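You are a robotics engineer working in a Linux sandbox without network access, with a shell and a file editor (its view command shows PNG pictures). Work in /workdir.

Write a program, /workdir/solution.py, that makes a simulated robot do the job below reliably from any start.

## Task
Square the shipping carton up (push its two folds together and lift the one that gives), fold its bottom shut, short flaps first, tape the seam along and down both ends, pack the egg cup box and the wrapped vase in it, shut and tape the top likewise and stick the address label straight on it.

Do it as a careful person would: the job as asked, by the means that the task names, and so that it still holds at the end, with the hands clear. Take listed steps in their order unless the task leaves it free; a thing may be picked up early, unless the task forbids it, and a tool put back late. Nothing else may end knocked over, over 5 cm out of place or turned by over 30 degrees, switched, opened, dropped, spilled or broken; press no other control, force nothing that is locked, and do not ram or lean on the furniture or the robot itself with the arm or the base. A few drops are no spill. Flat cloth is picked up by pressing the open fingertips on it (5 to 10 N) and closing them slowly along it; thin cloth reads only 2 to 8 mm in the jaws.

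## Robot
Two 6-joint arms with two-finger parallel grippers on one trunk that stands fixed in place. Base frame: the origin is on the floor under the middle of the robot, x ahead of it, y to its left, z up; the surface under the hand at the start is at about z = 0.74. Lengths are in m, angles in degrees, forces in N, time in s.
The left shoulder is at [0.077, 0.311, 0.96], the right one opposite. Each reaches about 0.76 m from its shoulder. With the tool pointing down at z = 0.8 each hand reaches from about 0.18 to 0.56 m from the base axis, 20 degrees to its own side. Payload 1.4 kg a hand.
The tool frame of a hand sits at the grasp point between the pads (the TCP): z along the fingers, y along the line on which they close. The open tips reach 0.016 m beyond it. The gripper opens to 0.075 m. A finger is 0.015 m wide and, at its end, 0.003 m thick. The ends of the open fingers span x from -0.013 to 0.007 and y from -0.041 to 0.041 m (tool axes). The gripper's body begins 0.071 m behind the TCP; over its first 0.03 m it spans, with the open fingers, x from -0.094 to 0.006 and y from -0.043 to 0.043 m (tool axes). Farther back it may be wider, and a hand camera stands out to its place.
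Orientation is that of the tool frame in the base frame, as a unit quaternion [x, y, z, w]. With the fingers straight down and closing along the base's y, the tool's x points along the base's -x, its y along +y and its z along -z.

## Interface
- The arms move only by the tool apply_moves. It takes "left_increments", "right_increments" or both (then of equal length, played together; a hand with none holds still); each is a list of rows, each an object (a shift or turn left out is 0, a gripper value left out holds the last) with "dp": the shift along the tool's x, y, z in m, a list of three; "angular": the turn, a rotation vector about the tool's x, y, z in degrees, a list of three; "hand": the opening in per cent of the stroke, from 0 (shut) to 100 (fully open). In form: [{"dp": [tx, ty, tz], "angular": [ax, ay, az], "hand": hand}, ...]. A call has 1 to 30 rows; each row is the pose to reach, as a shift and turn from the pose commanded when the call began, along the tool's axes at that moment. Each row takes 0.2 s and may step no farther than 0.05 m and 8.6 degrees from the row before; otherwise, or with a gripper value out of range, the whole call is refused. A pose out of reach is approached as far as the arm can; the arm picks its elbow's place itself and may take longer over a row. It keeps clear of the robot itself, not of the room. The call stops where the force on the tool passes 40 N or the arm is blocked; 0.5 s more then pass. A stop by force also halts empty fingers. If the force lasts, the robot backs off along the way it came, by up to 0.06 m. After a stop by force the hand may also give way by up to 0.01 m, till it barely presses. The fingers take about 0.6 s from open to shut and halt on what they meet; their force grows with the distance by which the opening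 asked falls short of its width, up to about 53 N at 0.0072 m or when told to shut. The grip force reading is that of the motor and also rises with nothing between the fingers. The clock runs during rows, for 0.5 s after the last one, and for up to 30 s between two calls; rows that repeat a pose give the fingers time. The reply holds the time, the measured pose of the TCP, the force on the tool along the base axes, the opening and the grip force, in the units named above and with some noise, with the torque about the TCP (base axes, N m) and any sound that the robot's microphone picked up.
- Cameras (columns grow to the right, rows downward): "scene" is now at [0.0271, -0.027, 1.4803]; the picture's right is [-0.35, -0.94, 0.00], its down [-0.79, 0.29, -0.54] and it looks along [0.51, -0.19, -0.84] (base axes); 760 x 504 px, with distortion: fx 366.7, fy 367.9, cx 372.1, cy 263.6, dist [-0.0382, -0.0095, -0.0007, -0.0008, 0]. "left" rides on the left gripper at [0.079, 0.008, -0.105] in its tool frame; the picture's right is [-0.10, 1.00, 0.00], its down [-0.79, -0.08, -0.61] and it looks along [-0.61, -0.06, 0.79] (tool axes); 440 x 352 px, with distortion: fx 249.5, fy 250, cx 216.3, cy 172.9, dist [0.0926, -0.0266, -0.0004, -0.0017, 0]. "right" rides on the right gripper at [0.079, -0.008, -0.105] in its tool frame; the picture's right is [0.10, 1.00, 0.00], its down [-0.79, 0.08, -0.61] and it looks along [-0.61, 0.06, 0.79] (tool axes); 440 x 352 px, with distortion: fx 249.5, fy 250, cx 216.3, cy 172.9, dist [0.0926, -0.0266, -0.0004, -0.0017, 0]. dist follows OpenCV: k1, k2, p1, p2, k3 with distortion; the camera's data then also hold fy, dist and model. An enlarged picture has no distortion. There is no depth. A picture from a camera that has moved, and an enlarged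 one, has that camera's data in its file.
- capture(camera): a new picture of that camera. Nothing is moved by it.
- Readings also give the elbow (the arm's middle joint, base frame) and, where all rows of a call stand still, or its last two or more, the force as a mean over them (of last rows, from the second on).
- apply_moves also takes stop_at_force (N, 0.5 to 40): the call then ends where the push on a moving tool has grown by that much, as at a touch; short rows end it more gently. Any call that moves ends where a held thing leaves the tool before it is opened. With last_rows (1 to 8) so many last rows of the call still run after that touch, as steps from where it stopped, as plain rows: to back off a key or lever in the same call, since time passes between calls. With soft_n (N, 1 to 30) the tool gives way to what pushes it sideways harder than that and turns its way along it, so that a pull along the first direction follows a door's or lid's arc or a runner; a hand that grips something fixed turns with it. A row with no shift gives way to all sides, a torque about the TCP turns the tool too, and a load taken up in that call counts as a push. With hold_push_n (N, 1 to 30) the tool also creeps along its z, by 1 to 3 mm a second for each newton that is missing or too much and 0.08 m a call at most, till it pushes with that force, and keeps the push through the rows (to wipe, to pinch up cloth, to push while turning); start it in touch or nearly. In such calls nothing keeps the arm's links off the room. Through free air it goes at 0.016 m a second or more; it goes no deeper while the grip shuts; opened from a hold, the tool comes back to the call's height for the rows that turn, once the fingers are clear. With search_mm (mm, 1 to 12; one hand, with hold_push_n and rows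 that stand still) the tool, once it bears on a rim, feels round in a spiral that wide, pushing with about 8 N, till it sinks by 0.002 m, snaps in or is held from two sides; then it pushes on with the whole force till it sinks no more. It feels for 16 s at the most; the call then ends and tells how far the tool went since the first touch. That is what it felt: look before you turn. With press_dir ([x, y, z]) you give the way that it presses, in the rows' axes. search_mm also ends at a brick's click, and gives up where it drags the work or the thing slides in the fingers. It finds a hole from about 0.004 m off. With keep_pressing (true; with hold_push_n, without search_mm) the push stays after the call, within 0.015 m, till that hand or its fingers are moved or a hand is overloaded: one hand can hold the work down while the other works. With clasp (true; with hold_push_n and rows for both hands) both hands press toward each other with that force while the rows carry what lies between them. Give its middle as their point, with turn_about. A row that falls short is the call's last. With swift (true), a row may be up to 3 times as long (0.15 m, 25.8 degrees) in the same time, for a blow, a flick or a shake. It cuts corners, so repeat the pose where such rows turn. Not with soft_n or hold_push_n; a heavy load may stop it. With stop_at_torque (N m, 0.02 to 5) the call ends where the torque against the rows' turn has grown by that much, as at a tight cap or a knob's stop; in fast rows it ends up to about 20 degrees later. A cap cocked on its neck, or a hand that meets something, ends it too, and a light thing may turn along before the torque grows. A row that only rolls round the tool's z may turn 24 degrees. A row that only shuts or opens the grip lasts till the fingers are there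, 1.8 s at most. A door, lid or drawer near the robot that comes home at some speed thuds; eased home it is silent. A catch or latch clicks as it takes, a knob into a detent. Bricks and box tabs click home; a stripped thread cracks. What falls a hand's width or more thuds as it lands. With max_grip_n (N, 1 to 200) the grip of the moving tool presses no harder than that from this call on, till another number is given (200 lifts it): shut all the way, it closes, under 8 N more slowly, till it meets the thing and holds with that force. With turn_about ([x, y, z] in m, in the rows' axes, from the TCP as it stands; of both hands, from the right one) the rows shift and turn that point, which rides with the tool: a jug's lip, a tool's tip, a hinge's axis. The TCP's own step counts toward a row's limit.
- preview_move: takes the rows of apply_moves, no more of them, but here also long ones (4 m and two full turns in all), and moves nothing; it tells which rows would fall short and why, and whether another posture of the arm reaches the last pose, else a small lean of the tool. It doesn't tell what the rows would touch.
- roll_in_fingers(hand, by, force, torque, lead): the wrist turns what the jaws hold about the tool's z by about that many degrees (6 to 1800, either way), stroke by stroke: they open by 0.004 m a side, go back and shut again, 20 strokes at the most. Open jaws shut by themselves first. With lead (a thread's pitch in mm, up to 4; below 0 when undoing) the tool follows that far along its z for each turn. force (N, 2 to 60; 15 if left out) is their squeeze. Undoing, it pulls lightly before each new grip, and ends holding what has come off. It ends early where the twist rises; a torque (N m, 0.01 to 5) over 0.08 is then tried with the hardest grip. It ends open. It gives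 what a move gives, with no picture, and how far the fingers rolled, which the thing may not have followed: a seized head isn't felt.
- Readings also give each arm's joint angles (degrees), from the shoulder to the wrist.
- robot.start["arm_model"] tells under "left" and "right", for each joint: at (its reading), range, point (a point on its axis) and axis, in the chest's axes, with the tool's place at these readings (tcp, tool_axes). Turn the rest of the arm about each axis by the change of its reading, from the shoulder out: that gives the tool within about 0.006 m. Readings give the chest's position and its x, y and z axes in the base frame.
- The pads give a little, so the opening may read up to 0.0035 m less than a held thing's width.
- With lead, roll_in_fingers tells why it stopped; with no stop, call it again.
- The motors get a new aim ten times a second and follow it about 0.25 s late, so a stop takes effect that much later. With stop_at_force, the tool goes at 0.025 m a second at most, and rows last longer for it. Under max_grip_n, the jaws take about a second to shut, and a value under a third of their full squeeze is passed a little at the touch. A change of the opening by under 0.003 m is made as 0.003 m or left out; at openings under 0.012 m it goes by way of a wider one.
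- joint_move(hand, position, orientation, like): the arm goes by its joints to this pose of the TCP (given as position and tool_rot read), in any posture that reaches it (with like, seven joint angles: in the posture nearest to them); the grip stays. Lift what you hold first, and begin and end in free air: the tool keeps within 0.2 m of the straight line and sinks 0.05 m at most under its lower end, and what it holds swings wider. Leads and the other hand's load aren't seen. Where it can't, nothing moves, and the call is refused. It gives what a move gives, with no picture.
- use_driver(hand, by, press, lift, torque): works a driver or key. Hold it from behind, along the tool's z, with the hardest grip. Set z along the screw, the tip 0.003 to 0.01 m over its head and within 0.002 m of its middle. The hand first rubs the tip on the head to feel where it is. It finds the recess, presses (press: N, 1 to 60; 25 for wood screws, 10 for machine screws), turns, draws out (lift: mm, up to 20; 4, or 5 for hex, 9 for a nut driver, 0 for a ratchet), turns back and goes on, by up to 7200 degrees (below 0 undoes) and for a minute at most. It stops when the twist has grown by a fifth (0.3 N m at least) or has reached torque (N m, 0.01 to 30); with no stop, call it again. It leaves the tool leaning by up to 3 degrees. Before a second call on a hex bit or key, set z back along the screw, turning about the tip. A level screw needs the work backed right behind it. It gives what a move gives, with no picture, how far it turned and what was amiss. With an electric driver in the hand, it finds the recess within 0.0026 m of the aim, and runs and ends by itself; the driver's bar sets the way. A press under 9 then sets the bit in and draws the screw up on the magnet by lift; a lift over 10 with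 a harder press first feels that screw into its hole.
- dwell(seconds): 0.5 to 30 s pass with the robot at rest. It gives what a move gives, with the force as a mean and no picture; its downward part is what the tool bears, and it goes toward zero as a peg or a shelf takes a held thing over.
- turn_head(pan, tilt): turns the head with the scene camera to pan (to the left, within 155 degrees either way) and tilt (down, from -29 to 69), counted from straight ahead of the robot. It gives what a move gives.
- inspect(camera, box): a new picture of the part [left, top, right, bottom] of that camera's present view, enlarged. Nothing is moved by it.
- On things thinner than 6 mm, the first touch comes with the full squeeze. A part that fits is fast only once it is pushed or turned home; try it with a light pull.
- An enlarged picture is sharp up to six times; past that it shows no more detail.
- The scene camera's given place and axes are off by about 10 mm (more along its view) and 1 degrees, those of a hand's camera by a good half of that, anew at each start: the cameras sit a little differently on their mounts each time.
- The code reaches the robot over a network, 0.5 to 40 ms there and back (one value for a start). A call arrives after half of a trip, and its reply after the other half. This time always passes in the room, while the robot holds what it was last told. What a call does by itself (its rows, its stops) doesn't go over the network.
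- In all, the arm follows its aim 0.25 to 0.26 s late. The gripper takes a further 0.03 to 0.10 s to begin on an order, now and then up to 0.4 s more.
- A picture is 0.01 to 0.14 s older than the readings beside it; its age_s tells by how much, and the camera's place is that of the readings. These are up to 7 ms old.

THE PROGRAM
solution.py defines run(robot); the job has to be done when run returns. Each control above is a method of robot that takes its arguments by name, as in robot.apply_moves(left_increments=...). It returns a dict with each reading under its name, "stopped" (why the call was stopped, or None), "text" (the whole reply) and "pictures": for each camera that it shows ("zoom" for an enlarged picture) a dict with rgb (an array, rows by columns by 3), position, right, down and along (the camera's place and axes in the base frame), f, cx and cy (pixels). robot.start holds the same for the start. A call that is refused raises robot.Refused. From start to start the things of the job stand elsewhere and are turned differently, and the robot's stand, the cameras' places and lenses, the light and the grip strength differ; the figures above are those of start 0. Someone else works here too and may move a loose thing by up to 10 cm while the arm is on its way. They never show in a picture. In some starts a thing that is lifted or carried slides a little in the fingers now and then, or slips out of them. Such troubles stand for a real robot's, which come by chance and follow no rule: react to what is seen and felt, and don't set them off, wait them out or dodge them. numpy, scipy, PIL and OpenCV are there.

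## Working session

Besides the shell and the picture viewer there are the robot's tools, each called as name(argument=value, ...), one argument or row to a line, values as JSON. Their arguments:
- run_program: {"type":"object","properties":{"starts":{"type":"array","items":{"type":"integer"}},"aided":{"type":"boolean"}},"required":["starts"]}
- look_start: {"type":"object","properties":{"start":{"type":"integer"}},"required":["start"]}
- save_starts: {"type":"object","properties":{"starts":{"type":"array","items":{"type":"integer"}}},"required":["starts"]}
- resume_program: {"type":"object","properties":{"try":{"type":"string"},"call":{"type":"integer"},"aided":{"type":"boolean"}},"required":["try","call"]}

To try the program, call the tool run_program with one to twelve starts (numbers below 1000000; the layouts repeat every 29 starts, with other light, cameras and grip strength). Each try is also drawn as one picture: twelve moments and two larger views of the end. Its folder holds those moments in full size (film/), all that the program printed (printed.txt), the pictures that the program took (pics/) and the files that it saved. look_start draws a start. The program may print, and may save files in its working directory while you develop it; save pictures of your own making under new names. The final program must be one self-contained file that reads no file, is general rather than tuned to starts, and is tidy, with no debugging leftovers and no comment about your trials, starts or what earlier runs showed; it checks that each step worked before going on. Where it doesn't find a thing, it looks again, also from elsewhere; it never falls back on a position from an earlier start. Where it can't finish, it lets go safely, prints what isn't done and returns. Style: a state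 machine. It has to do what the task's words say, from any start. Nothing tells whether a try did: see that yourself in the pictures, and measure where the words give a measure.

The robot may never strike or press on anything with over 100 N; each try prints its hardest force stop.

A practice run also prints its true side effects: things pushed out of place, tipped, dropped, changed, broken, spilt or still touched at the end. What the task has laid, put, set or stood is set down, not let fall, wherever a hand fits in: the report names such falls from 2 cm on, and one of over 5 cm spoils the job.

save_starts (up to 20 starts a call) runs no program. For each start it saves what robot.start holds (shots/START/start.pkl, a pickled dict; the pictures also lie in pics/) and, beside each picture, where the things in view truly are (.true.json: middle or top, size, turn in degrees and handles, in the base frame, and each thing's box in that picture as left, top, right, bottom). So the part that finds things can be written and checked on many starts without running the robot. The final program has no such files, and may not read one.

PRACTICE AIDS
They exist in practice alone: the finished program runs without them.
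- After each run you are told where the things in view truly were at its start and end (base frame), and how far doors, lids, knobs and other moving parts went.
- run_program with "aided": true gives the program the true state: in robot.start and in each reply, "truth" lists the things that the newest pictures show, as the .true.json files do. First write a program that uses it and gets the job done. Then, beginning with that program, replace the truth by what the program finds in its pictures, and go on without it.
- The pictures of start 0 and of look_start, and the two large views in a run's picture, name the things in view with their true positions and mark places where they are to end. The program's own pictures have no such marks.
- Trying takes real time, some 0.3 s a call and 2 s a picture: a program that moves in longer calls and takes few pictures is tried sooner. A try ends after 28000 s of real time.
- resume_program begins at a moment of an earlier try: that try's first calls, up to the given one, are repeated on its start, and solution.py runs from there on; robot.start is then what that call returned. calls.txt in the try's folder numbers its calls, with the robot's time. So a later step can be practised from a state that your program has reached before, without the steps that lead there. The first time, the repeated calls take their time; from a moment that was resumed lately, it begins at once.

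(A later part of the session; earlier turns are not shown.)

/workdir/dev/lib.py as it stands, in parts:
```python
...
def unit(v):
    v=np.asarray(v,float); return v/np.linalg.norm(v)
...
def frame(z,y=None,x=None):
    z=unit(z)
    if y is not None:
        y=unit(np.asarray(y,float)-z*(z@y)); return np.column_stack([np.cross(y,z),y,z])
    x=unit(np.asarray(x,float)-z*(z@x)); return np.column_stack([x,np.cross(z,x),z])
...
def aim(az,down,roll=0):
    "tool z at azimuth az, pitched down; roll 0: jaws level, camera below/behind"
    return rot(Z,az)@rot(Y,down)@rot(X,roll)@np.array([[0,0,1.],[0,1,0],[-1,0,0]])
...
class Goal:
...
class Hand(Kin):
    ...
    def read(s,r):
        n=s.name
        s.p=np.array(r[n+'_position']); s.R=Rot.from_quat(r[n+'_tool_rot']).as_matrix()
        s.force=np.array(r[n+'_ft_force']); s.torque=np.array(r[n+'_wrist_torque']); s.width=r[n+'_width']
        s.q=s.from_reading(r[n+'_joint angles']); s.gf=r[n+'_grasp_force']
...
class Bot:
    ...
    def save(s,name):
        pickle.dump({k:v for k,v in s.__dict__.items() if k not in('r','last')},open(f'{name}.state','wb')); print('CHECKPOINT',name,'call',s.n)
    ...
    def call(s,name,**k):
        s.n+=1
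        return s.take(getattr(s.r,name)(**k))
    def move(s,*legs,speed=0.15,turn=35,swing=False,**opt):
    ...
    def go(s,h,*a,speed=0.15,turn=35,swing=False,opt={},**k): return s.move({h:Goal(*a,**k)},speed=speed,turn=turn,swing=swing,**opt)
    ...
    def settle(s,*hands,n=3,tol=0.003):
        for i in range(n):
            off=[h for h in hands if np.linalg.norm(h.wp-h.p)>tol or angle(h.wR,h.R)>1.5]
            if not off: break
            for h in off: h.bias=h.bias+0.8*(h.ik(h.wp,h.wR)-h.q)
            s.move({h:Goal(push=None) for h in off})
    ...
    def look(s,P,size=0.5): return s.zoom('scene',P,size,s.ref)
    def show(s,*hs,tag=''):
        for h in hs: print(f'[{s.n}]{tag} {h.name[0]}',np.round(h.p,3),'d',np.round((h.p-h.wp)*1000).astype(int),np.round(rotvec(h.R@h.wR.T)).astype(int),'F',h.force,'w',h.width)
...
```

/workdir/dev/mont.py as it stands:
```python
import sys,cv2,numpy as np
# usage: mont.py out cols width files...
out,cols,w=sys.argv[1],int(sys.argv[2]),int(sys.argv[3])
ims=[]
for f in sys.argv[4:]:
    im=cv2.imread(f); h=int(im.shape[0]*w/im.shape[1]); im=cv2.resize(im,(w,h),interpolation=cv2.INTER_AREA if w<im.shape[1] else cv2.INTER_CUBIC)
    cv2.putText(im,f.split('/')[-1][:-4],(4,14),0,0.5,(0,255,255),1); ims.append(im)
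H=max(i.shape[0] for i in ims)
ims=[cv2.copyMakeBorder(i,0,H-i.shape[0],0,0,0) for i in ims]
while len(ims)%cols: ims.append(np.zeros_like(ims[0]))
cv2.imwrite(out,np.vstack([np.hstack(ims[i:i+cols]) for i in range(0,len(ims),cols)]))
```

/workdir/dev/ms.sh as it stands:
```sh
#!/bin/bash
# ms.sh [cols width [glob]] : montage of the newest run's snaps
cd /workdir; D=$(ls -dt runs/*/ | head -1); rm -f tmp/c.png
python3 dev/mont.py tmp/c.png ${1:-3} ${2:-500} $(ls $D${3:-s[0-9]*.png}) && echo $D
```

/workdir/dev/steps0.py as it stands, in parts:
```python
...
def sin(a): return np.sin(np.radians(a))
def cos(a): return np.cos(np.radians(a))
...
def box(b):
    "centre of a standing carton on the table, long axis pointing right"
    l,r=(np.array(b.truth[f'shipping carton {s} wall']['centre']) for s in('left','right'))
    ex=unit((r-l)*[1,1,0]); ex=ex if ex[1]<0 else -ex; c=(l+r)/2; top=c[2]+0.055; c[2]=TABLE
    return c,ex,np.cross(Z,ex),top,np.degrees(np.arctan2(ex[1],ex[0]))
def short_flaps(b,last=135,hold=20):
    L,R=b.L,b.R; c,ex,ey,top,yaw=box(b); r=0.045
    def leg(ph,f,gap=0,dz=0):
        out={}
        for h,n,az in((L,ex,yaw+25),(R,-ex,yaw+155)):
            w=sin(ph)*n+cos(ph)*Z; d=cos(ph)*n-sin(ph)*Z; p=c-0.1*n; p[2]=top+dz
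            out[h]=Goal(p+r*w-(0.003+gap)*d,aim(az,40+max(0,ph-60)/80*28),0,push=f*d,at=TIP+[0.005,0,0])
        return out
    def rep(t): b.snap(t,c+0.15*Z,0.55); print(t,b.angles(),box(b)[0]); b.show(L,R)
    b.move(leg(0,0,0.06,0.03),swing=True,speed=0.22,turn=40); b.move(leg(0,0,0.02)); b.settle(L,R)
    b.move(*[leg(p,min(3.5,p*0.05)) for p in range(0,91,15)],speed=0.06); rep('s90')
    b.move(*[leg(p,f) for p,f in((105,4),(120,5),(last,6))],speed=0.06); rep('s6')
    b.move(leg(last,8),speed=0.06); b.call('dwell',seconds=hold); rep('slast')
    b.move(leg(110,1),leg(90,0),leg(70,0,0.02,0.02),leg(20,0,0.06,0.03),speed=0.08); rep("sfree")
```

resume_program(
  try="036_start0",
  call=147,
  aided=true,
)

```text
start 0: the program ran to its end; ended at 349 s after 14 calls; force stops 0; side effects: none; picture: runs/037_start0/film.png
truly, at the start (base frame, m): shipping carton middle [0.418, -0.008, 0.742], turned -100.0 degrees; egg cup box middle [0.435, 0.176, 0.763], turned -57.0 degrees; shipping carton inside top [0.372, 0.001, 0.813], turned -100.0 degrees; wrapped vase middle [0.605, 0.137, 0.762], turned 7.0 degrees; address label middle [0.317, -0.351, 0.815], turned -76.0 degrees; shipping carton back bottom flap middle [0.305, -0.129, 0.751], turned to 0.0 degrees (shut 90.0, open 0.0); shipping carton back wall middle [0.393, -0.146, 0.751], turned to 178.0 degrees (shut 90.0, open 0.0); shipping carton front bottom flap middle [0.331, 0.008, 0.742], turned to 0.0 degrees (shut 90.0, open 0.0); shipping carton left bottom flap middle [0.34, 0.037, 0.748], turned to 0.0 degrees (shut 90.0, open 0.0); shipping carton back top flap middle [0.48, -0.162, 0.751], turned to 0.0 degrees (shut 90.0, open 0.0); label feeder middle [0.342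, -0.344, 0.777], turned -76.0 degrees; shipping carton left wall middle [0.424, 0.022, 0.748], turned to 2.0 degrees (shut 90.0, open 0.0); shipping carton front top flap middle [0.506, -0.024, 0.742], turned to 0.0 degrees (shut 90.0, open 0.0); shipping carton left top flap middle [0.507, 0.006, 0.748], turned to 0.0 degrees (shut 90.0, open 0.0); red tape gun middle [0.593, -0.413, 0.769], turned 114.0 degrees
truly, at the end (base frame, m): shipping carton middle [0.348, 0.021, 0.864], turned -90.0 degrees; egg cup box middle [0.322, 0.5, 0.763], turned -35.0 degrees; shipping carton inside top [0.42, 0.021, 0.911], turned -90.0 degrees; wrapped vase middle [0.516, 0.472, 0.762], turned 25.0 degrees; address label middle [0.317, -0.351, 0.815], turned -76.0 degrees; shipping carton right bottom flap middle [0.421, -0.053, 0.931], turned to 59.8 degrees (shut 90.0, open 0.0); shipping carton left bottom flap middle [0.418, 0.085, 0.921], turned to 77.9 degrees (shut 90.0, open 0.0); shipping carton front bottom flap middle [0.347, 0.021, 0.953], turned to -1.4 degrees (shut 90.0, open 0.0); shipping carton left wall middle [0.42, 0.12, 0.864], turned to 87.4 degrees (shut 90.0, open 0.0); shipping carton right wall middle [0.42, -0.084, 0.864], turned to 87.4 degrees (shut 90.0, open 0.0); shipping carton back bottom flap middle [0.492, 0.015, 0.953], turned to -1.4 degrees (shut 90.0, open 0.0); shipping carton back wall middle [0.492, 0.015, 0.864], turned to 92.6 degrees (shut 90.0, open 0.0); shipping carton left top flap middle [0.42, 0.12, 0.779], turned to -0.0 degrees (shut 90.0, open 0.0); shipping carton right top flap middle [0.42, -0.084, 0.779], turned to -0.0 degrees (shut 90.0, open 0.0); shipping carton front top flap middle [0.349, 0.021, 0.775],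 turned to 1.6 degrees (shut 90.0, open 0.0); shipping carton back top flap middle [0.492, 0.015, 0.775], turned to -0.0 degrees (shut 90.0, open 0.0)
truly, parts that move: shipping carton back bottom flap turns from 90 (shut) to 0 (open) degrees: 0 at the start, -12.1 to 5.4 on the way, -1.4 at the end; shipping carton back wall turns from 90 (shut) to 0 (open) degrees: 178 at the start, 45 to 178 on the way, 92.6 at the end; shipping carton front bottom flap turns from 90 (shut) to 0 (open) degrees: 0 at the start, -2.4 to 0.4 on the way, -1.4 at the end; shipping carton left bottom flap turns from 90 (shut) to 0 (open) degrees: 0 at the start, 0 to 128.6 on the way, 77.9 at the end; shipping carton back top flap turns from 90 (shut) to 0 (open) degrees: 0 at the start, -0.4 to 4 on the way, -0 at the end; shipping carton left wall turns from 90 (shut) to 0 (open) degrees: 2 at the start, 2 to 135 on the way, 87.4 at the end; shipping carton front top flap turns from 90 (shut) to 0 (open) degrees: 0 at the start, 0 to 2.8 on the way, 1.6 at the end; shipping carton left top flap turns from 90 (shut) to 0 (open) degrees: 0 at the start, 0 to 0 on the way, -0 at the end
s90 back B=-1 back T=4 back wall=94 front B=-2 front T=0 left B=61 left T=0 left wall=85 right B=58 right T=0 right wall=85 [0.424 0.011 0.74 ]
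[154] l [0.42  0.065 0.956] d [10 -9 18] [-3 -3  0] F [-1.7  0.3  3.1] w 0.0
[154] r [ 0.425 -0.047  0.956] d [ 9  0 19] [ 0 -3  0] F [-1.3 -0.7  2.5] w 0.0
s6 back B=-1 back T=0 back wall=92 front B=-1 front T=1 left B=107 left T=0 left wall=87 right B=93 right T=0 right wall=87 [0.4225 0.0125 0.74  ]
[156] l [0.424 0.079 0.917] d [13 -2 11] [-1 -2  0] F [ 0.4 -2.3  2.8] w 0.0
[156] r [ 0.428 -0.058  0.924] d [ 9 -4 18] [ 0 -3  0] F [-1.6  0.9  3.1] w 0.0
slast back B=-1 back T=0 back wall=92 front B=-1 front T=2 left B=128 left T=0 left wall=87 right B=99 right T=0 right wall=87 [0.4225 0.0125 0.74  ]
[159] l [0.412 0.093 0.91 ] d [ 1 12  4] [4 0 1] F [-0.6 -1.6  3.3] w 0.0
[159] r [ 0.426 -0.064  0.92 ] d [  7 -10  14] [-3 -2  0] F [-0.7  1.8  3.5] w 0.0
sfree back B=-1 back T=0 back wall=92 front B=-1 front T=1 left B=77 left T=0 left wall=87 right B=59 right T=0 right wall=87 [0.42  0.018 0.74 ]
[161] l [0.416 0.168 1.038] d [12  3 11] [ 1 -2  1] F [-0.4 -0.3 -0.8] w 0.0
[161] r [ 0.425 -0.146  1.036] d [ 5 -7 10] [-1 -2 -1] F [-1.2 -0.3 -1.5] w 0.0
CHECKPOINT shorts call 161
```

```bash
cd /workdir; dev/ms.sh 2 600
```

```text
runs/037_start0/
```

View /workdir/tmp/c.png

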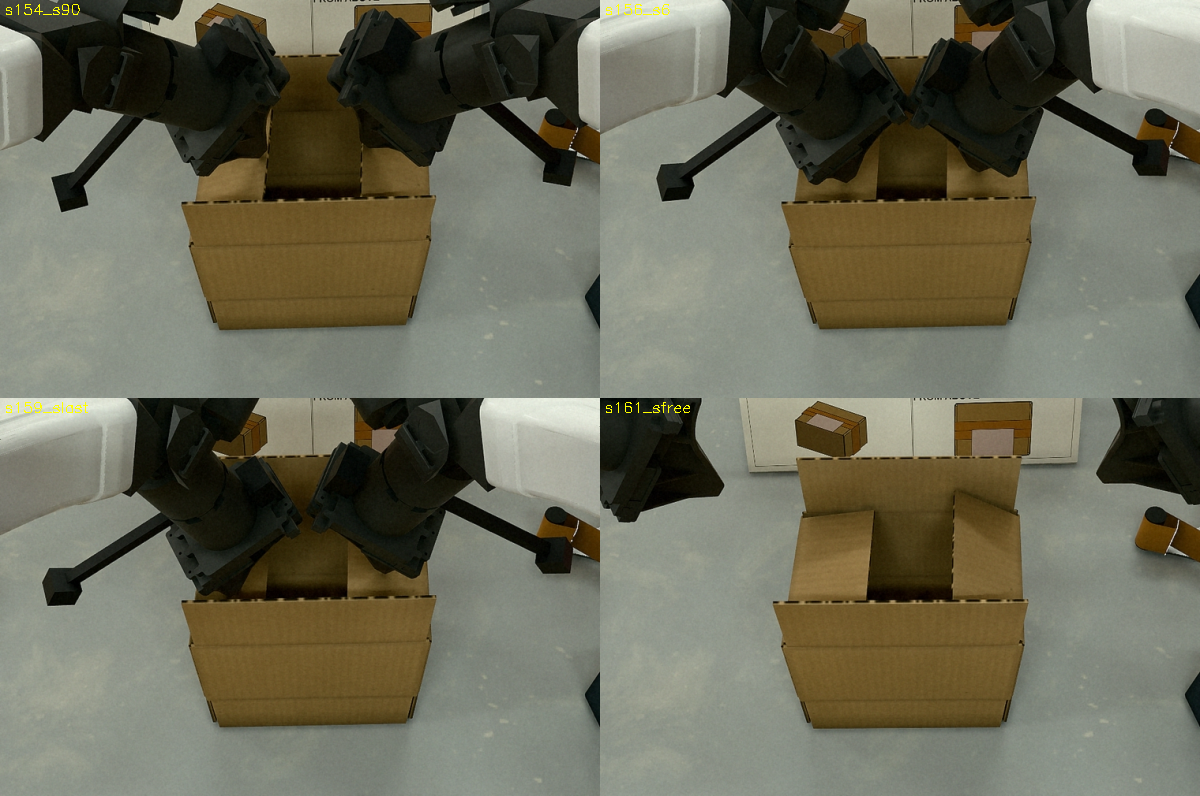

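```bash
cd /workdir
cat >> dev/steps0.py <<'E'
def sink_flap(b,h,last=142,hold=12):
    c,ex,ey,top,yaw=box(b); n,az=(ex,yaw+22) if h is b.L else (-ex,yaw+158); r=0.054
    def g(ph,f,dz=0):
        p=c-0.1*n-0.005*ey; p[2]=top+dz; d=cos(ph)*n-sin(ph)*Z
        return {h:Goal(p+r*(sin(ph)*n+cos(ph)*Z)-0.003*d,aim(az,min(70,45+ph/5)),0,push=f*unit(d-Z),at=TIP+[0.005,0,0])}
    b.move(g(55,0,0.03),swing=True); b.move(g(55,0,0.005)); b.settle(h)
    b.move(g(75,1),g(90,2),g(105,2.5),g(120,3),g(last,3.5),speed=0.06); b.call('dwell',seconds=hold); b.look(c+0.15*Z,0.5); print(b.angles()); b.show(h)
    b.move(g(120,1),g(100,0),g(80,0,0.02),g(30,0,0.05),speed=0.08); b.go(h,h.wp-0.1*n)
def long_flaps(b,hold=12):
    L,R=b.L,b.R; c,ex,ey,top,yaw=box(b); r=0.05
    def leg(ph,f,gap=0,dz=0):
        out={}
        for h,n,az,s in((L,-ey,yaw,-1),(R,ey,yaw+180,1)):
            w=sin(ph)*n+cos(ph)*Z; d=cos(ph)*n-sin(ph)*Z; p=c-0.072*n+s*0.02*ex; p[2]=top+0.003+dz
            out[h]=Goal(p+r*w-(0.004+gap)*d,aim(az+(12 if h is L else -25),30+ph/6),0,push=f*d,at=TIP)
        return out
    def rep(t): b.snap(t,c+0.15*Z,0.55); print(t,b.angles(),box(b)[0]); b.show(L,R)
    b.move(leg(0,0,0.03,0.05),swing=True,speed=0.22,turn=40); b.move(leg(0,0,0.025)); b.settle(L,R)
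    b.move(*[leg(p,min(3.5,p*0.07)) for p in range(0,46,15)],speed=0.06); rep('l45')
    b.move(leg(60,3.5),leg(75,4),leg(90,4.5),leg(95,6),speed=0.06); b.call('dwell',seconds=hold); rep('l90')
    b.move(leg(70,1),leg(45,0),leg(30,0,0.02,0.03),speed=0.08); b.move({L:Goal(L.wp-0.15*ex),R:Goal(R.wp+0.15*ex)}); rep('lfree')
E
cat > dev/exp.py <<'E'
from lib import *
from steps0 import *
def run(robot):
    b=Bot(robot,'/workdir/runs/037_start0/shorts.state'); L,R=b.L,b.R
    sink_flap(b,R); sink_flap(b,L); b.look([0.42,0,0.9],0.5); print(b.angles()); b.save('sunk')
    long_flaps(b); b.save('longs')
E
python3 dev/dry.py 2>&1 | grep -E '^(line|dry|[A-Z])' | tail -5
```

```text
dry ok
```

resume_program(
  try="037_start0",
  call=161,
  aided=true,
)

```text
start 0: the program ran to its end; ended at 422 s after 33 calls; force stops 0; side effects: none; picture: runs/038_start0/film.png
truly, at the start (base frame, m): shipping carton middle [0.418, -0.008, 0.742], turned -100.0 degrees; egg cup box middle [0.435, 0.176, 0.763], turned -57.0 degrees; shipping carton inside top [0.372, 0.001, 0.813], turned -100.0 degrees; wrapped vase middle [0.605, 0.137, 0.762], turned 7.0 degrees; address label middle [0.317, -0.351, 0.815], turned -76.0 degrees; shipping carton back bottom flap middle [0.305, -0.129, 0.751], turned to 0.0 degrees (shut 90.0, open 0.0); shipping carton back wall middle [0.393, -0.146, 0.751], turned to 178.0 degrees (shut 90.0, open 0.0); shipping carton front bottom flap middle [0.331, 0.008, 0.742], turned to 0.0 degrees (shut 90.0, open 0.0); shipping carton left bottom flap middle [0.34, 0.037, 0.748], turned to 0.0 degrees (shut 90.0, open 0.0); shipping carton back top flap middle [0.48, -0.162, 0.751], turned to 0.0 degrees (shut 90.0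, open 0.0); label feeder middle [0.342, -0.344, 0.777], turned -76.0 degrees; shipping carton left wall middle [0.424, 0.022, 0.748], turned to 2.0 degrees (shut 90.0, open 0.0); shipping carton front top flap middle [0.506, -0.024, 0.742], turned to 0.0 degrees (shut 90.0, open 0.0); shipping carton left top flap middle [0.507, 0.006, 0.748], turned to 0.0 degrees (shut 90.0, open 0.0); red tape gun middle [0.593, -0.413, 0.769], turned 114.0 degrees
truly, at the end (base frame, m): shipping carton middle [0.364, -0.019, 0.864], turned -73.0 degrees; egg cup box middle [0.322, 0.5, 0.763], turned -35.0 degrees; shipping carton inside top [0.432, 0.002, 0.911], turned -73.0 degrees; wrapped vase middle [0.516, 0.472, 0.762], turned 25.0 degrees; address label middle [0.317, -0.351, 0.815], turned -76.0 degrees; shipping carton front bottom flap middle [0.365, -0.018, 0.953], turned to 1.5 degrees (shut 90.0, open 0.0); shipping carton right bottom flap middle [0.453, -0.065, 0.931], turned to 60.9 degrees (shut 90.0, open 0.0); shipping carton back bottom flap middle [0.501, 0.024, 0.953], turned to 0.1 degrees (shut 90.0, open 0.0); shipping carton left bottom flap middle [0.413, 0.067, 0.921], turned to 77.7 degrees (shut 90.0, open 0.0); shipping carton left wall middle [0.403, 0.1, 0.864], turned to 90.3 degrees (shut 90.0, open 0.0); shipping carton right wall middle [0.462, -0.094, 0.864], turned to 90.3 degrees (shut 90.0, open 0.0); shipping carton back wall middle [0.501, 0.024, 0.864], turned to 89.7 degrees (shut 90.0, open 0.0); shipping carton right top flap middle [0.462, -0.095, 0.779], turned to -0.0 degrees (shut 90.0, open 0.0); shipping carton left top flap middle [0.403, 0.1, 0.779], turned to -0.0 degrees (shut 90.0, open 0.0); shipping carton front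 top flap middle [0.363, -0.019, 0.775], turned to -0.8 degrees (shut 90.0, open 0.0); label feeder middle [0.342, -0.344, 0.777], turned -76.0 degrees
truly, parts that move: shipping carton back bottom flap turns from 90 (shut) to 0 (open) degrees: 0 at the start, -1.8 to 5.3 on the way, 0.1 at the end; shipping carton back wall turns from 90 (shut) to 0 (open) degrees: 178 at the start, 89.7 to 178 on the way, 89.7 at the end; shipping carton front bottom flap turns from 90 (shut) to 0 (open) degrees: 0 at the start, -2.4 to 7.7 on the way, 1.5 at the end; shipping carton left bottom flap turns from 90 (shut) to 0 (open) degrees: 0 at the start, 0 to 128.6 on the way, 77.7 at the end; shipping carton back top flap turns from 90 (shut) to 0 (open) degrees: 0 at the start, -0.4 to 9.6 on the way, 1 at the end; shipping carton left wall turns from 90 (shut) to 0 (open) degrees: 2 at the start, 2 to 90.3 on the way, 90.3 at the end; shipping carton front top flap turns from 90 (shut) to 0 (open) degrees: 0 at the start, -4.6 to 2.1 on the way, -0.8 at the end; shipping carton left top flap turns from 90 (shut) to 0 (open) degrees: 0 at the start, 0 to 0 on the way, -0 at the end
back B=-1 back T=0 back wall=92 front B=-1 front T=1 left B=77 left T=0 left wall=87 right B=71 right T=0 right wall=87
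[168] r [ 0.416 -0.055  0.884] d [  1  -8 -11] [-2  0  0] F [0.2 0.7 1.6] w 0.0
back B=-1 back T=0 back wall=92 front B=-1 front T=1 left B=111 left T=0 left wall=87 right B=60 right T=0 right wall=87
[178] l [0.409 0.042 0.887] d [-1 16 -8] [ 3  2 -1] F [ 0.3 -1.1  2. ] w 0.0
back B=-1 back T=0 back wall=92 front B=-1 front T=1 left B=77 left T=0 left wall=87 right B=60 right T=0 right wall=87
CHECKPOINT sunk call 181
l45 back B=4 back T=1 back wall=91 front B=7 front T=0 left B=77 left T=0 left wall=88 right B=60 right T=0 right wall=88 [0.4235 0.0025 0.74  ]
[188] l [0.484 0.05  0.988] d [28 10 18] [ 0 -7  2] F [9.3 0.4 3.4] w 0.0
[188] r [ 0.355 -0.011  0.978] d [-15   6   8] [2 2 3] F [-10.   -3.3   4. ] w 0.0
l90 back B=5 back T=9 back wall=90 front B=7 front T=-4 left B=77 left T=0 left wall=89 right B=61 right T=0 right wall=89 [0.435 0.004 0.74 ]
[191] l [0.495 0.052 0.984] d [57 12 50] [ -1 -15   4] F [ 4.7  3.9 11.3] w 0.0
[191] r [ 0.359 -0.011  0.933] d [-29   6   0] [1 6 5] F [-8.8 -2.   6.9] w 0.0
lfree back B=0 back T=1 back wall=89 front B=1 front T=0 left B=77 left T=0 left wall=90 right B=60 right T=0 right wall=90 [0.4325 0.003  0.74  ]
[194] l [0.497 0.196 1.031] d [ 0  8 14] [ 1 -1  2] F [-2.7 -0.3 -1.4] w 0.0
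[194] r [ 0.336 -0.169  1.017] d [ 6 -4  0] [ 0 -1 -2] F [0.  1.5 0. ] w 0.0
CHECKPOINT longs call 194
```

```bash
cd /workdir; dev/ms.sh 3 500
```

```text
runs/038_start0/
```

View /workdir/tmp/c.png

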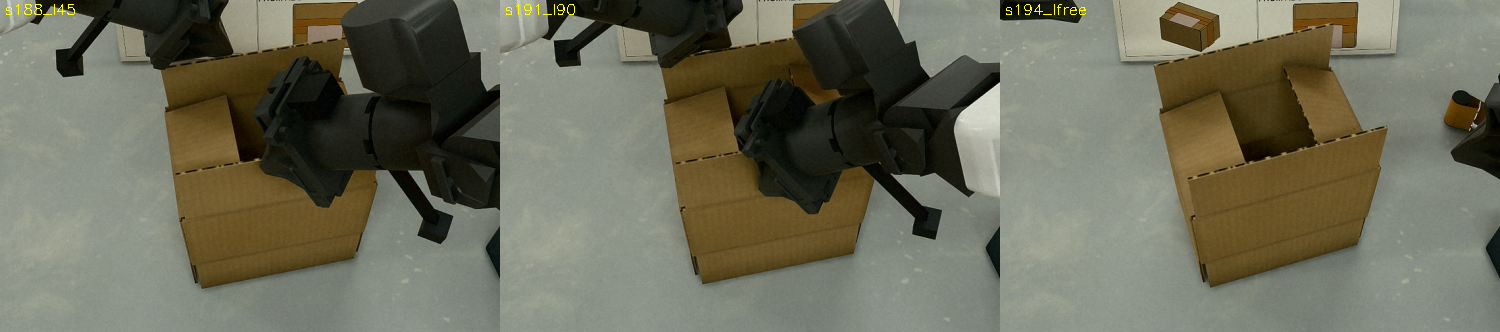

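```bash
cd /workdir
python3 - <<'E'
s=open('/workdir/dev/steps0.py').read()
a=s.index("def short_flaps"); e=s.index("def long_flaps")
s=s[:a]+'''def short_flaps(b,pitch=58,hold=15):
    L,R=b.L,b.R; c,ex,ey,top,yaw=box(b)
    def leg(d,z,pitch,f=0,way=0,back=0):
        out={}
        for h,n in((L,ex),(R,-ex)):
            along=cos(pitch)*n-sin(pitch)*Z; p=c+(d-0.1)*n+0.005*ey; p[2]=top+z
            M=frame(along*cos(14)+ey*sin(14),x=-sin(pitch)*n-cos(pitch)*Z)
            out[h]=Goal(p,M,0,push=f*(cos(way)*n-sin(way)*Z),at=[0.006,0,0.016-back])
        return out
    def rep(t): b.snap(t,c+0.15*Z,0.55); print(t,b.angles(),box(b)[0]); b.show(L,R)
    b.move(leg(-0.06,0.07,30),swing=True,speed=0.22,turn=40); b.move(leg(-0.025,0.04,30)); b.settle(L,R)
    b.move(leg(0,0.04,30),leg(0.028,0.03,30,1.5,45),leg(0.045,0,40,2.5,90),leg(0.042,-0.03,50,3,120),speed=0.06); rep('s120')
    b.move(leg(0,0.002,pitch,6,90+pitch,0.06),speed=0.05); b.call('dwell',seconds=hold); rep('slast')
    b.move(leg(0.045,-0.01,50,1,100),leg(0.04,0.03,40),leg(-0.06,0.07,30),speed=0.08); rep('sfree')
'''+s[e:]
open('/workdir/dev/steps0.py','w').write(s)
E
cat > dev/exp.py <<'E'
from lib import *
from steps0 import *
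def run(robot):
    b=Bot(robot,'/workdir/runs/036_start0/stood.state'); L,R=b.L,b.R
    short_flaps(b); b.save('shorts')
    long_flaps(b); b.save('longs')
E
sed -i 's/p=c-0.072\*n+s\*0.02\*ex/p=c-0.072*n+s*0.0*ex/' dev/steps0.py
python3 dev/dry.py 2>&1 | grep -E '^(line|dry|[A-Z])' | tail -5
```

```text
dry ok
```

resume_program(
  try="036_start0",
  call=147,
  aided=true,
)

```text
start 0: the program crashed; ended at 345 s after 12 calls; force stops 0; side effects: none; picture: runs/039_start0/film.png
truly, at the start (base frame, m): shipping carton middle [0.418, -0.008, 0.742], turned -100.0 degrees; egg cup box middle [0.435, 0.176, 0.763], turned -57.0 degrees; shipping carton inside top [0.372, 0.001, 0.813], turned -100.0 degrees; wrapped vase middle [0.605, 0.137, 0.762], turned 7.0 degrees; address label middle [0.317, -0.351, 0.815], turned -76.0 degrees; shipping carton back bottom flap middle [0.305, -0.129, 0.751], turned to 0.0 degrees (shut 90.0, open 0.0); shipping carton back wall middle [0.393, -0.146, 0.751], turned to 178.0 degrees (shut 90.0, open 0.0); shipping carton front bottom flap middle [0.331, 0.008, 0.742], turned to 0.0 degrees (shut 90.0, open 0.0); shipping carton left bottom flap middle [0.34, 0.037, 0.748], turned to 0.0 degrees (shut 90.0, open 0.0); shipping carton back top flap middle [0.48, -0.162, 0.751], turned to 0.0 degrees (shut 90.0, open 0.0); label feeder middle [0.342, -0.344, 0.777], turned -76.0 degrees; shipping carton left wall middle [0.424, 0.022, 0.748], turned to 2.0 degrees (shut 90.0, open 0.0); shipping carton front top flap middle [0.506, -0.024, 0.742], turned to 0.0 degrees (shut 90.0, open 0.0); shipping carton left top flap middle [0.507, 0.006, 0.748], turned to 0.0 degrees (shut 90.0, open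 0.0); red tape gun middle [0.593, -0.413, 0.769], turned 114.0 degrees
truly, at the end (base frame, m): shipping carton middle [0.389, -0.04, 0.864], turned -15.0 degrees; egg cup box middle [0.322, 0.5, 0.763], turned -35.0 degrees; shipping carton inside top [0.407, 0.029, 0.911], turned -15.0 degrees; wrapped vase middle [0.516, 0.472, 0.762], turned 25.0 degrees; address label middle [0.317, -0.351, 0.815], turned -76.0 degrees; shipping carton front bottom flap middle [0.389, -0.04, 0.953], turned to 0.6 degrees (shut 90.0, open 0.0); shipping carton back bottom flap middle [0.5, 0.049, 0.953], turned to 0.4 degrees (shut 90.0, open 0.0); shipping carton left bottom flap middle [0.347, 0.03, 0.949], turned to 1.6 degrees (shut 90.0, open 0.0); shipping carton right bottom flap middle [0.543, -0.022, 0.949], turned to -0.2 degrees (shut 90.0, open 0.0); shipping carton back wall middle [0.5, 0.049, 0.864], turned to 127.5 degrees (shut 90.0, open 0.0); shipping carton left wall middle [0.347, 0.031, 0.864], turned to 52.5 degrees (shut 90.0, open 0.0); shipping carton right wall middle [0.543, -0.022, 0.864], turned to 52.5 degrees (shut 90.0, open 0.0); shipping carton front top flap middle [0.389, -0.04, 0.775], turned to 0.2 degrees (shut 90.0, open 0.0); shipping carton back top flap middle [0.5, 0.049, 0.775], turned to 0.6 degrees (shut 90.0, open 0.0); shipping carton left top flap middle [0.347, 0.031, 0.779], turned to -0.0 degrees (shut 90.0, open 0.0); shipping carton right top flap middle [0.543, -0.022, 0.779], turned to -0.0 degrees (shut 90.0, open 0.0)
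truly, parts that move: shipping carton back bottom flap turns from 90 (shut) to 0 (open) degrees: 0 at the start, -1.1 to 1 on the way, 0.4 at the end; shipping carton back wall turns from 90 (shut) to 0 (open) degrees: 178 at the start, 97 to 178 on the way, 127.5 at the end; shipping carton front bottom flap turns from 90 (shut) to 0 (open) degrees: 0 at the start, -0.8 to 0.6 on the way, 0.6 at the end; shipping carton left bottom flap turns from 90 (shut) to 0 (open) degrees: 0 at the start, 0 to 2.5 on the way, 1.6 at the end; shipping carton back top flap turns from 90 (shut) to 0 (open) degrees: 0 at the start, -0.4 to 0.7 on the way, 0.6 at the end; shipping carton left wall turns from 90 (shut) to 0 (open) degrees: 2 at the start, 2 to 83 on the way, 52.5 at the end; shipping carton front top flap turns from 90 (shut) to 0 (open) degrees: 0 at the start, -0.7 to 1.4 on the way, 0.2 at the end; shipping carton left top flap turns from 90 (shut) to 0 (open) degrees: 0 at the start, 0 to 0 on the way, -0 at the end
s120 back B=-1 back T=0 back wall=153 front B=0 front T=0 left B=2 left T=0 left wall=26 right B=0 right T=0 right wall=26 [0.4215 0.007  0.74  ]
[154] l [0.418 0.085 0.912] d [5 8 7] [1 0 1] F [-1.5  2.3  2.2] w 0.0
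[154] r [ 0.42  -0.062  0.909] d [  0 -12   4] [-3  0  0] F [-2.6 -1.7  0.6] w 0.0
slast back B=-1 back T=0 back wall=158 front B=0 front T=0 left B=1 left T=0 left wall=21 right B=0 right T=0 right wall=21 [0.4385 0.0045 0.74  ]
[157] l [0.434 0.102 0.899] d [ 7 15 11] [2 0 3] F [-1.4  3.1  4.9] w 0.0
[157] r [ 0.436 -0.081  0.894] d [  1 -23   7] [-5  0 -1] F [-2.1 -2.1  2.2] w 0.0
sfree back B=0 back T=0 back wall=127 front B=0 front T=0 left B=1 left T=0 left wall=52 right B=0 right T=0 right wall=52 [0.445  0.0045 0.74  ]
[159] l [0.417 0.189 1.008] d [9 5 6] [ 1 -2  1] F [-0.4 -0.4 -0.4] w 0.0
[159] r [ 0.43  -0.164  1.009] d [ 4 -7  7] [-1 -1  0] F [-0.4  0.6 -0.6] w 0.0
CHECKPOINT shorts call 159
Traceback (most recent call last):
  File "solution.py", line 5, in run
    exp.run(robot)
    ~~~~~~~^^^^^^^
  File "/workdir/dev/exp.py", line 6, in run
    long_flaps(b); b.save('longs')
    ~~~~~~~~~~^^^
  File "/workdir/dev/steps0.py", line 145, in long_flaps
    b.move(leg(0,0,0.03,0.05),swing=True,speed=0.22,turn=40); b.move(leg(0,0,0.025)); b.settle(L,R)
    ~~~~~~^^^^^^^^^^^^^^^^^^^^^^^^^^^^^^^^^^^^^^^^^^^^^^^^^^
  File "/workdir/dev/lib.py", line 120, in move
    if q1 is None: raise RuntimeError('unreachable %s %s'%(h.name,p1))
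                   ^^^^^^^^^^^^^^^^^^^^^^^^^^^^^^^^^^^^^^^^^^^^^^^^^^^
RuntimeError: unreachable right [ 0.4279 -0.1068  1.03  ]
```

```bash
cd /workdir; dev/ms.sh 3 500
```

```text
runs/039_start0/
```

View /workdir/tmp/c.png

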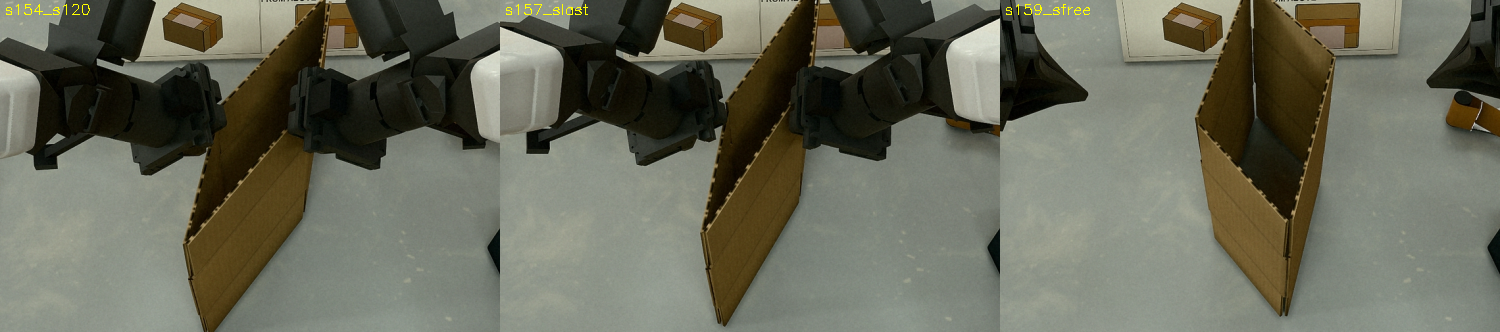

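```bash
cd /workdir; cat > dev/exp.py <<'E'
from lib import *
from steps0 import *
def run(robot):
    b=Bot(robot,'/workdir/runs/036_start0/stood.state'); L,R=b.L,b.R
    c,ex,ey,top,yaw=box(b); print(c,yaw,top)
    def leg(d,z,pitch,f=0,way=0,back=0):
        out={}
        for h,n in((L,ex),(R,-ex)):
            along=cos(pitch)*n-sin(pitch)*Z; p=c+(d-0.1)*n+0.005*ey; p[2]=top+z
            M=frame(along*cos(14)+ey*sin(14),x=-sin(pitch)*n-cos(pitch)*Z)
            out[h]=Goal(p,M,0,push=f*(cos(way)*n-sin(way)*Z),at=[0.006,0,0.016-back])
        return out
    def rep(t): b.snap(t,c+0.18*Z,0.36); print(t,b.angles(),box(b)[0],L.force,R.force)
    b.move(leg(-0.06,0.07,30),swing=True,speed=0.22,turn=40); rep('a'); b.move(leg(-0.025,0.04,30)); b.settle(L,R); rep('b')
    for d in(-0.005,0.002,0.009,0.016):
        b.move(leg(d,0.04,30),speed=0.04); rep(str(d))
E
python3 dev/dry.py 2>&1 | grep -E '^(line|dry|[A-Z])' | tail -5
```

```text
dry ok
```

resume_program(
  try="036_start0",
  call=147,
  aided=true,
)

```text
start 0: the program ran to its end; ended at 326 s after 15 calls; force stops 0; side effects: pot carton left bottom is still touched; pot carton right bottom is still touched; picture: runs/040_start0/film.png
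truly, at the start (base frame, m): shipping carton middle [0.418, -0.008, 0.742], turned -100.0 degrees; egg cup box middle [0.435, 0.176, 0.763], turned -57.0 degrees; shipping carton inside top [0.372, 0.001, 0.813], turned -100.0 degrees; wrapped vase middle [0.605, 0.137, 0.762], turned 7.0 degrees; address label middle [0.317, -0.351, 0.815], turned -76.0 degrees; shipping carton back bottom flap middle [0.305, -0.129, 0.751], turned to 0.0 degrees (shut 90.0, open 0.0); shipping carton back wall middle [0.393, -0.146, 0.751], turned to 178.0 degrees (shut 90.0, open 0.0); shipping carton front bottom flap middle [0.331, 0.008, 0.742], turned to 0.0 degrees (shut 90.0, open 0.0); shipping carton left bottom flap middle [0.34, 0.037, 0.748], turned to 0.0 degrees (shut 90.0, open 0.0); shipping carton back top flap middle [0.48, -0.162, 0.751], turned to 0.0 degrees (shut 90.0, open 0.0); label feeder middle [0.342, -0.344, 0.777], turned -76.0 degrees; shipping carton left wall middle [0.424, 0.022, 0.748], turned to 2.0 degrees (shut 90.0, open 0.0); shipping carton front top flap middle [0.506, -0.024, 0.742], turned to 0.0 degrees (shut 90.0, open 0.0); shipping carton left top flap middle [0.507, 0.006, 0.748], turned to 0.0 degrees (shut 90.0, open 0.0); red tape gun middle [0.593, -0.413, 0.769], turned 114.0 degrees
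truly, at the end (base frame, m): shipping carton middle [0.344, 0.018, 0.864], turned -86.0 degrees; egg cup box middle [0.322, 0.5, 0.763], turned -35.0 degrees; shipping carton inside top [0.416, 0.023, 0.911], turned -86.0 degrees; wrapped vase middle [0.516, 0.472, 0.762], turned 25.0 degrees; address label middle [0.317, -0.351, 0.815], turned -76.0 degrees; shipping carton left bottom flap middle [0.409, 0.108, 0.948], turned to 13.0 degrees (shut 90.0, open 0.0); shipping carton right bottom flap middle [0.423, -0.079, 0.948], turned to 13.9 degrees (shut 90.0, open 0.0); shipping carton left wall middle [0.41, 0.116, 0.864], turned to 82.9 degrees (shut 90.0, open 0.0); shipping carton right wall middle [0.423, -0.088, 0.864], turned to 82.9 degrees (shut 90.0, open 0.0); shipping carton back bottom flap middle [0.487, 0.01, 0.953], turned to 1.0 degrees (shut 90.0, open 0.0); shipping carton front bottom flap middle [0.345, 0.018, 0.953], turned to 0.4 degrees (shut 90.0, open 0.0); shipping carton back wall middle [0.488, 0.01, 0.864], turned to 97.1 degrees (shut 90.0, open 0.0); shipping carton left top flap middle [0.41, 0.116, 0.779], turned to -0.0 degrees (shut 90.0, open 0.0); shipping carton right top flap middle [0.422, -0.088, 0.779], turned to -0.0 degrees (shut 90.0, open 0.0); shipping carton back top flap middle [0.488, 0.01, 0.775], turned to -0.4 degrees (shut 90.0, open 0.0); shipping carton front top flap middle [0.345, 0.018, 0.775], turned to 1.3 degrees (shut 90.0, open 0.0)
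truly, parts that move: shipping carton back bottom flap turns from 90 (shut) to 0 (open) degrees: 0 at the start, 0 to 1 on the way, 1 at the end; shipping carton back wall turns from 90 (shut) to 0 (open) degrees: 178 at the start, 97 to 178 on the way, 97.1 at the end; shipping carton front bottom flap turns from 90 (shut) to 0 (open) degrees: 0 at the start, 0 to 0.4 on the way, 0.4 at the end; shipping carton left bottom flap turns from 90 (shut) to 0 (open) degrees: 0 at the start, 0 to 13 on the way, 13 at the end; shipping carton back top flap turns from 90 (shut) to 0 (open) degrees: 0 at the start, -0.4 to 0 on the way, -0.4 at the end; shipping carton left wall turns from 90 (shut) to 0 (open) degrees: 2 at the start, 2 to 83 on the way, 82.9 at the end; shipping carton front top flap turns from 90 (shut) to 0 (open) degrees: 0 at the start, 0 to 1.4 on the way, 1.3 at the end; shipping carton left top flap turns from 90 (shut) to 0 (open) degrees: 0 at the start, 0 to 0 on the way, -0 at the end
[0.4155 0.0135 0.74  ] -86.89833597013154 0.919
a back B=1 back T=0 back wall=97 front B=0 front T=1 left B=0 left T=0 left wall=83 right B=0 right T=0 right wall=83 [0.4155 0.0135 0.74  ] [-2.4 -0.1 -0.2] [-1.5  0.5 -0.3]
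b back B=1 back T=0 back wall=97 front B=0 front T=1 left B=0 left T=0 left wall=83 right B=0 right T=0 right wall=83 [0.4155 0.0135 0.74  ] [-0.5 -0.6 -0.8] [-1.9  0.3 -1. ]
-0.005 back B=1 back T=0 back wall=97 front B=0 front T=1 left B=1 left T=0 left wall=83 right B=2 right T=0 right wall=83 [0.4155 0.0135 0.74  ] [-1.   0.6  1.3] [-0.3 -0.5  0.1]
0.002 back B=1 back T=0 back wall=97 front B=0 front T=1 left B=5 left T=0 left wall=83 right B=6 right T=0 right wall=83 [0.4155 0.0135 0.74  ] [-1.7  2.3 -0.3] [-0.6 -2.4  0.2]
0.009 back B=1 back T=0 back wall=97 front B=0 front T=1 left B=9 left T=0 left wall=82 right B=10 right T=0 right wall=82 [0.4165 0.014  0.74  ] [-1.4  2.9 -0.7] [ 0.1 -2.6  0.3]
0.016 back B=1 back T=0 back wall=97 front B=0 front T=1 left B=13 left T=0 left wall=82 right B=13 right T=0 right wall=82 [0.4165 0.014  0.74  ] [-1.2  3.1 -0.2] [-1.  -4.4  0.9]
```

```bash
cd /workdir; dev/ms.sh 3 500
```

```text
runs/040_start0/
```

View /workdir/tmp/c.png

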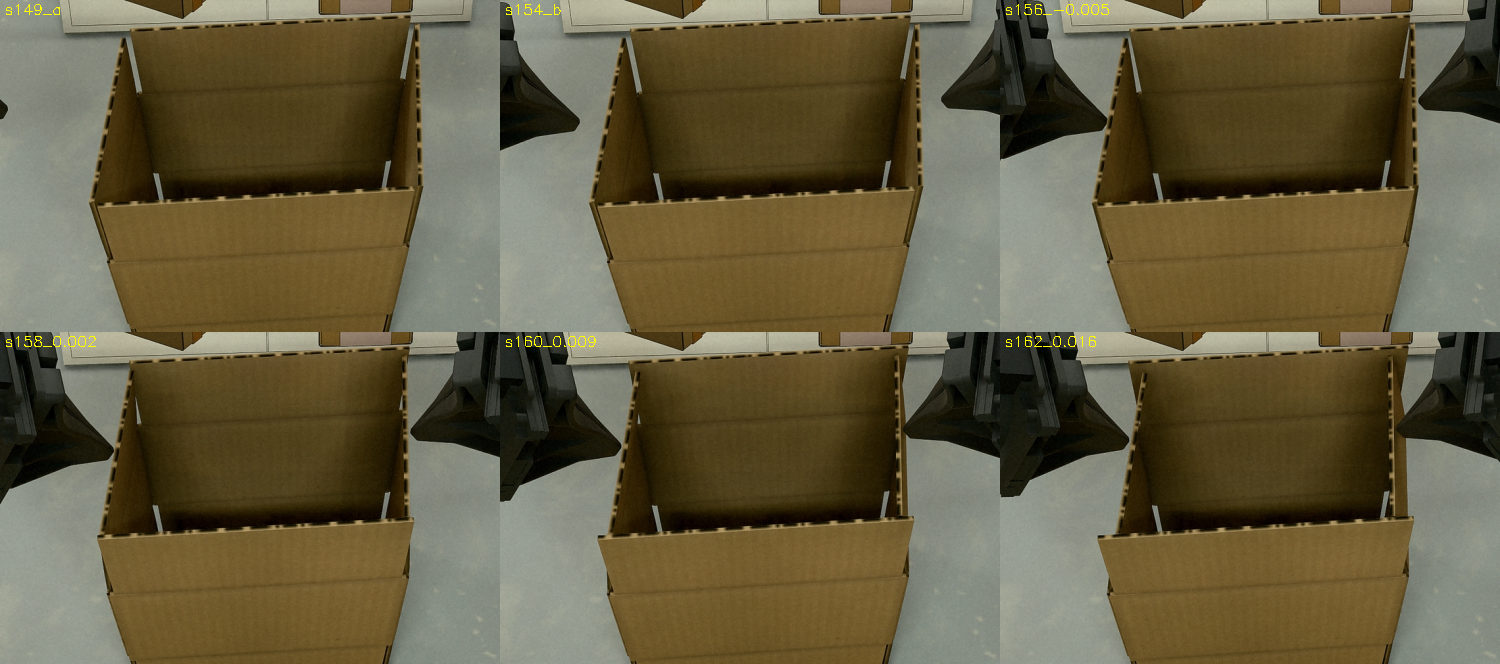

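```bash
cd /workdir
python3 - <<'E'
s=open('/workdir/dev/steps0.py').read()
a=s.index("def short_flaps"); e=s.index("def long_flaps")
s=s[:a]+'''def short_flaps(b,pitch=58,hold=15):
    L,R=b.L,b.R; c,ex,ey,top,yaw=box(b)
    def leg(d,z,pitch,f=0,way=0,back=0):
        out={}
        for h,n,off in((L,ex,-0.006),(R,-ex,0.006)):
            along=cos(pitch)*n-sin(pitch)*Z; p=c+(d-0.1)*n+off*ey; p[2]=top+z
            M=frame(along*cos(14)+ey*sin(14),x=-sin(pitch)*n-cos(pitch)*Z)
            out[h]=Goal(p,M,0,push=f*(cos(way)*n-sin(way)*Z),at=[0.006,0,0.016-back])
        return out
    def rep(t): b.snap(t,c+0.15*Z,0.55); print(t,b.angles(),box(b)[0]); b.show(L,R)
    b.move(leg(-0.06,0.07,25),swing=True,speed=0.22,turn=40); b.move(leg(-0.025,0.045,22)); b.settle(L,R)
    b.move(leg(0,0.045,22),leg(0.015,0.045,22,2,10),leg(0.05,0.043,22,2,45),speed=0.03); rep('s45')
    b.move(leg(0,0.002,24,3,110,0.062),speed=0.04); rep('s110')
    b.move(leg(0,0.002,pitch,5,90+pitch,0.06),speed=0.05,turn=20); b.call('dwell',seconds=hold); rep('slast')
    b.move(leg(0,0.01,30,0,100,0.055),leg(0.04,0.04,25),leg(-0.06,0.07,25),speed=0.08); rep('sfree')
'''+s[e:]
open('/workdir/dev/steps0.py','w').write(s)
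E
cat > dev/exp.py <<'E'
from lib import *
from steps0 import *
def run(robot):
    b=Bot(robot,'/workdir/runs/036_start0/stood.state'); L,R=b.L,b.R
    short_flaps(b); b.save('shorts')
    long_flaps(b); b.save('longs')
E
python3 dev/dry.py 2>&1 | grep -E '^(line|dry|[A-Z])' | tail -5
```

```text
dry ok
```

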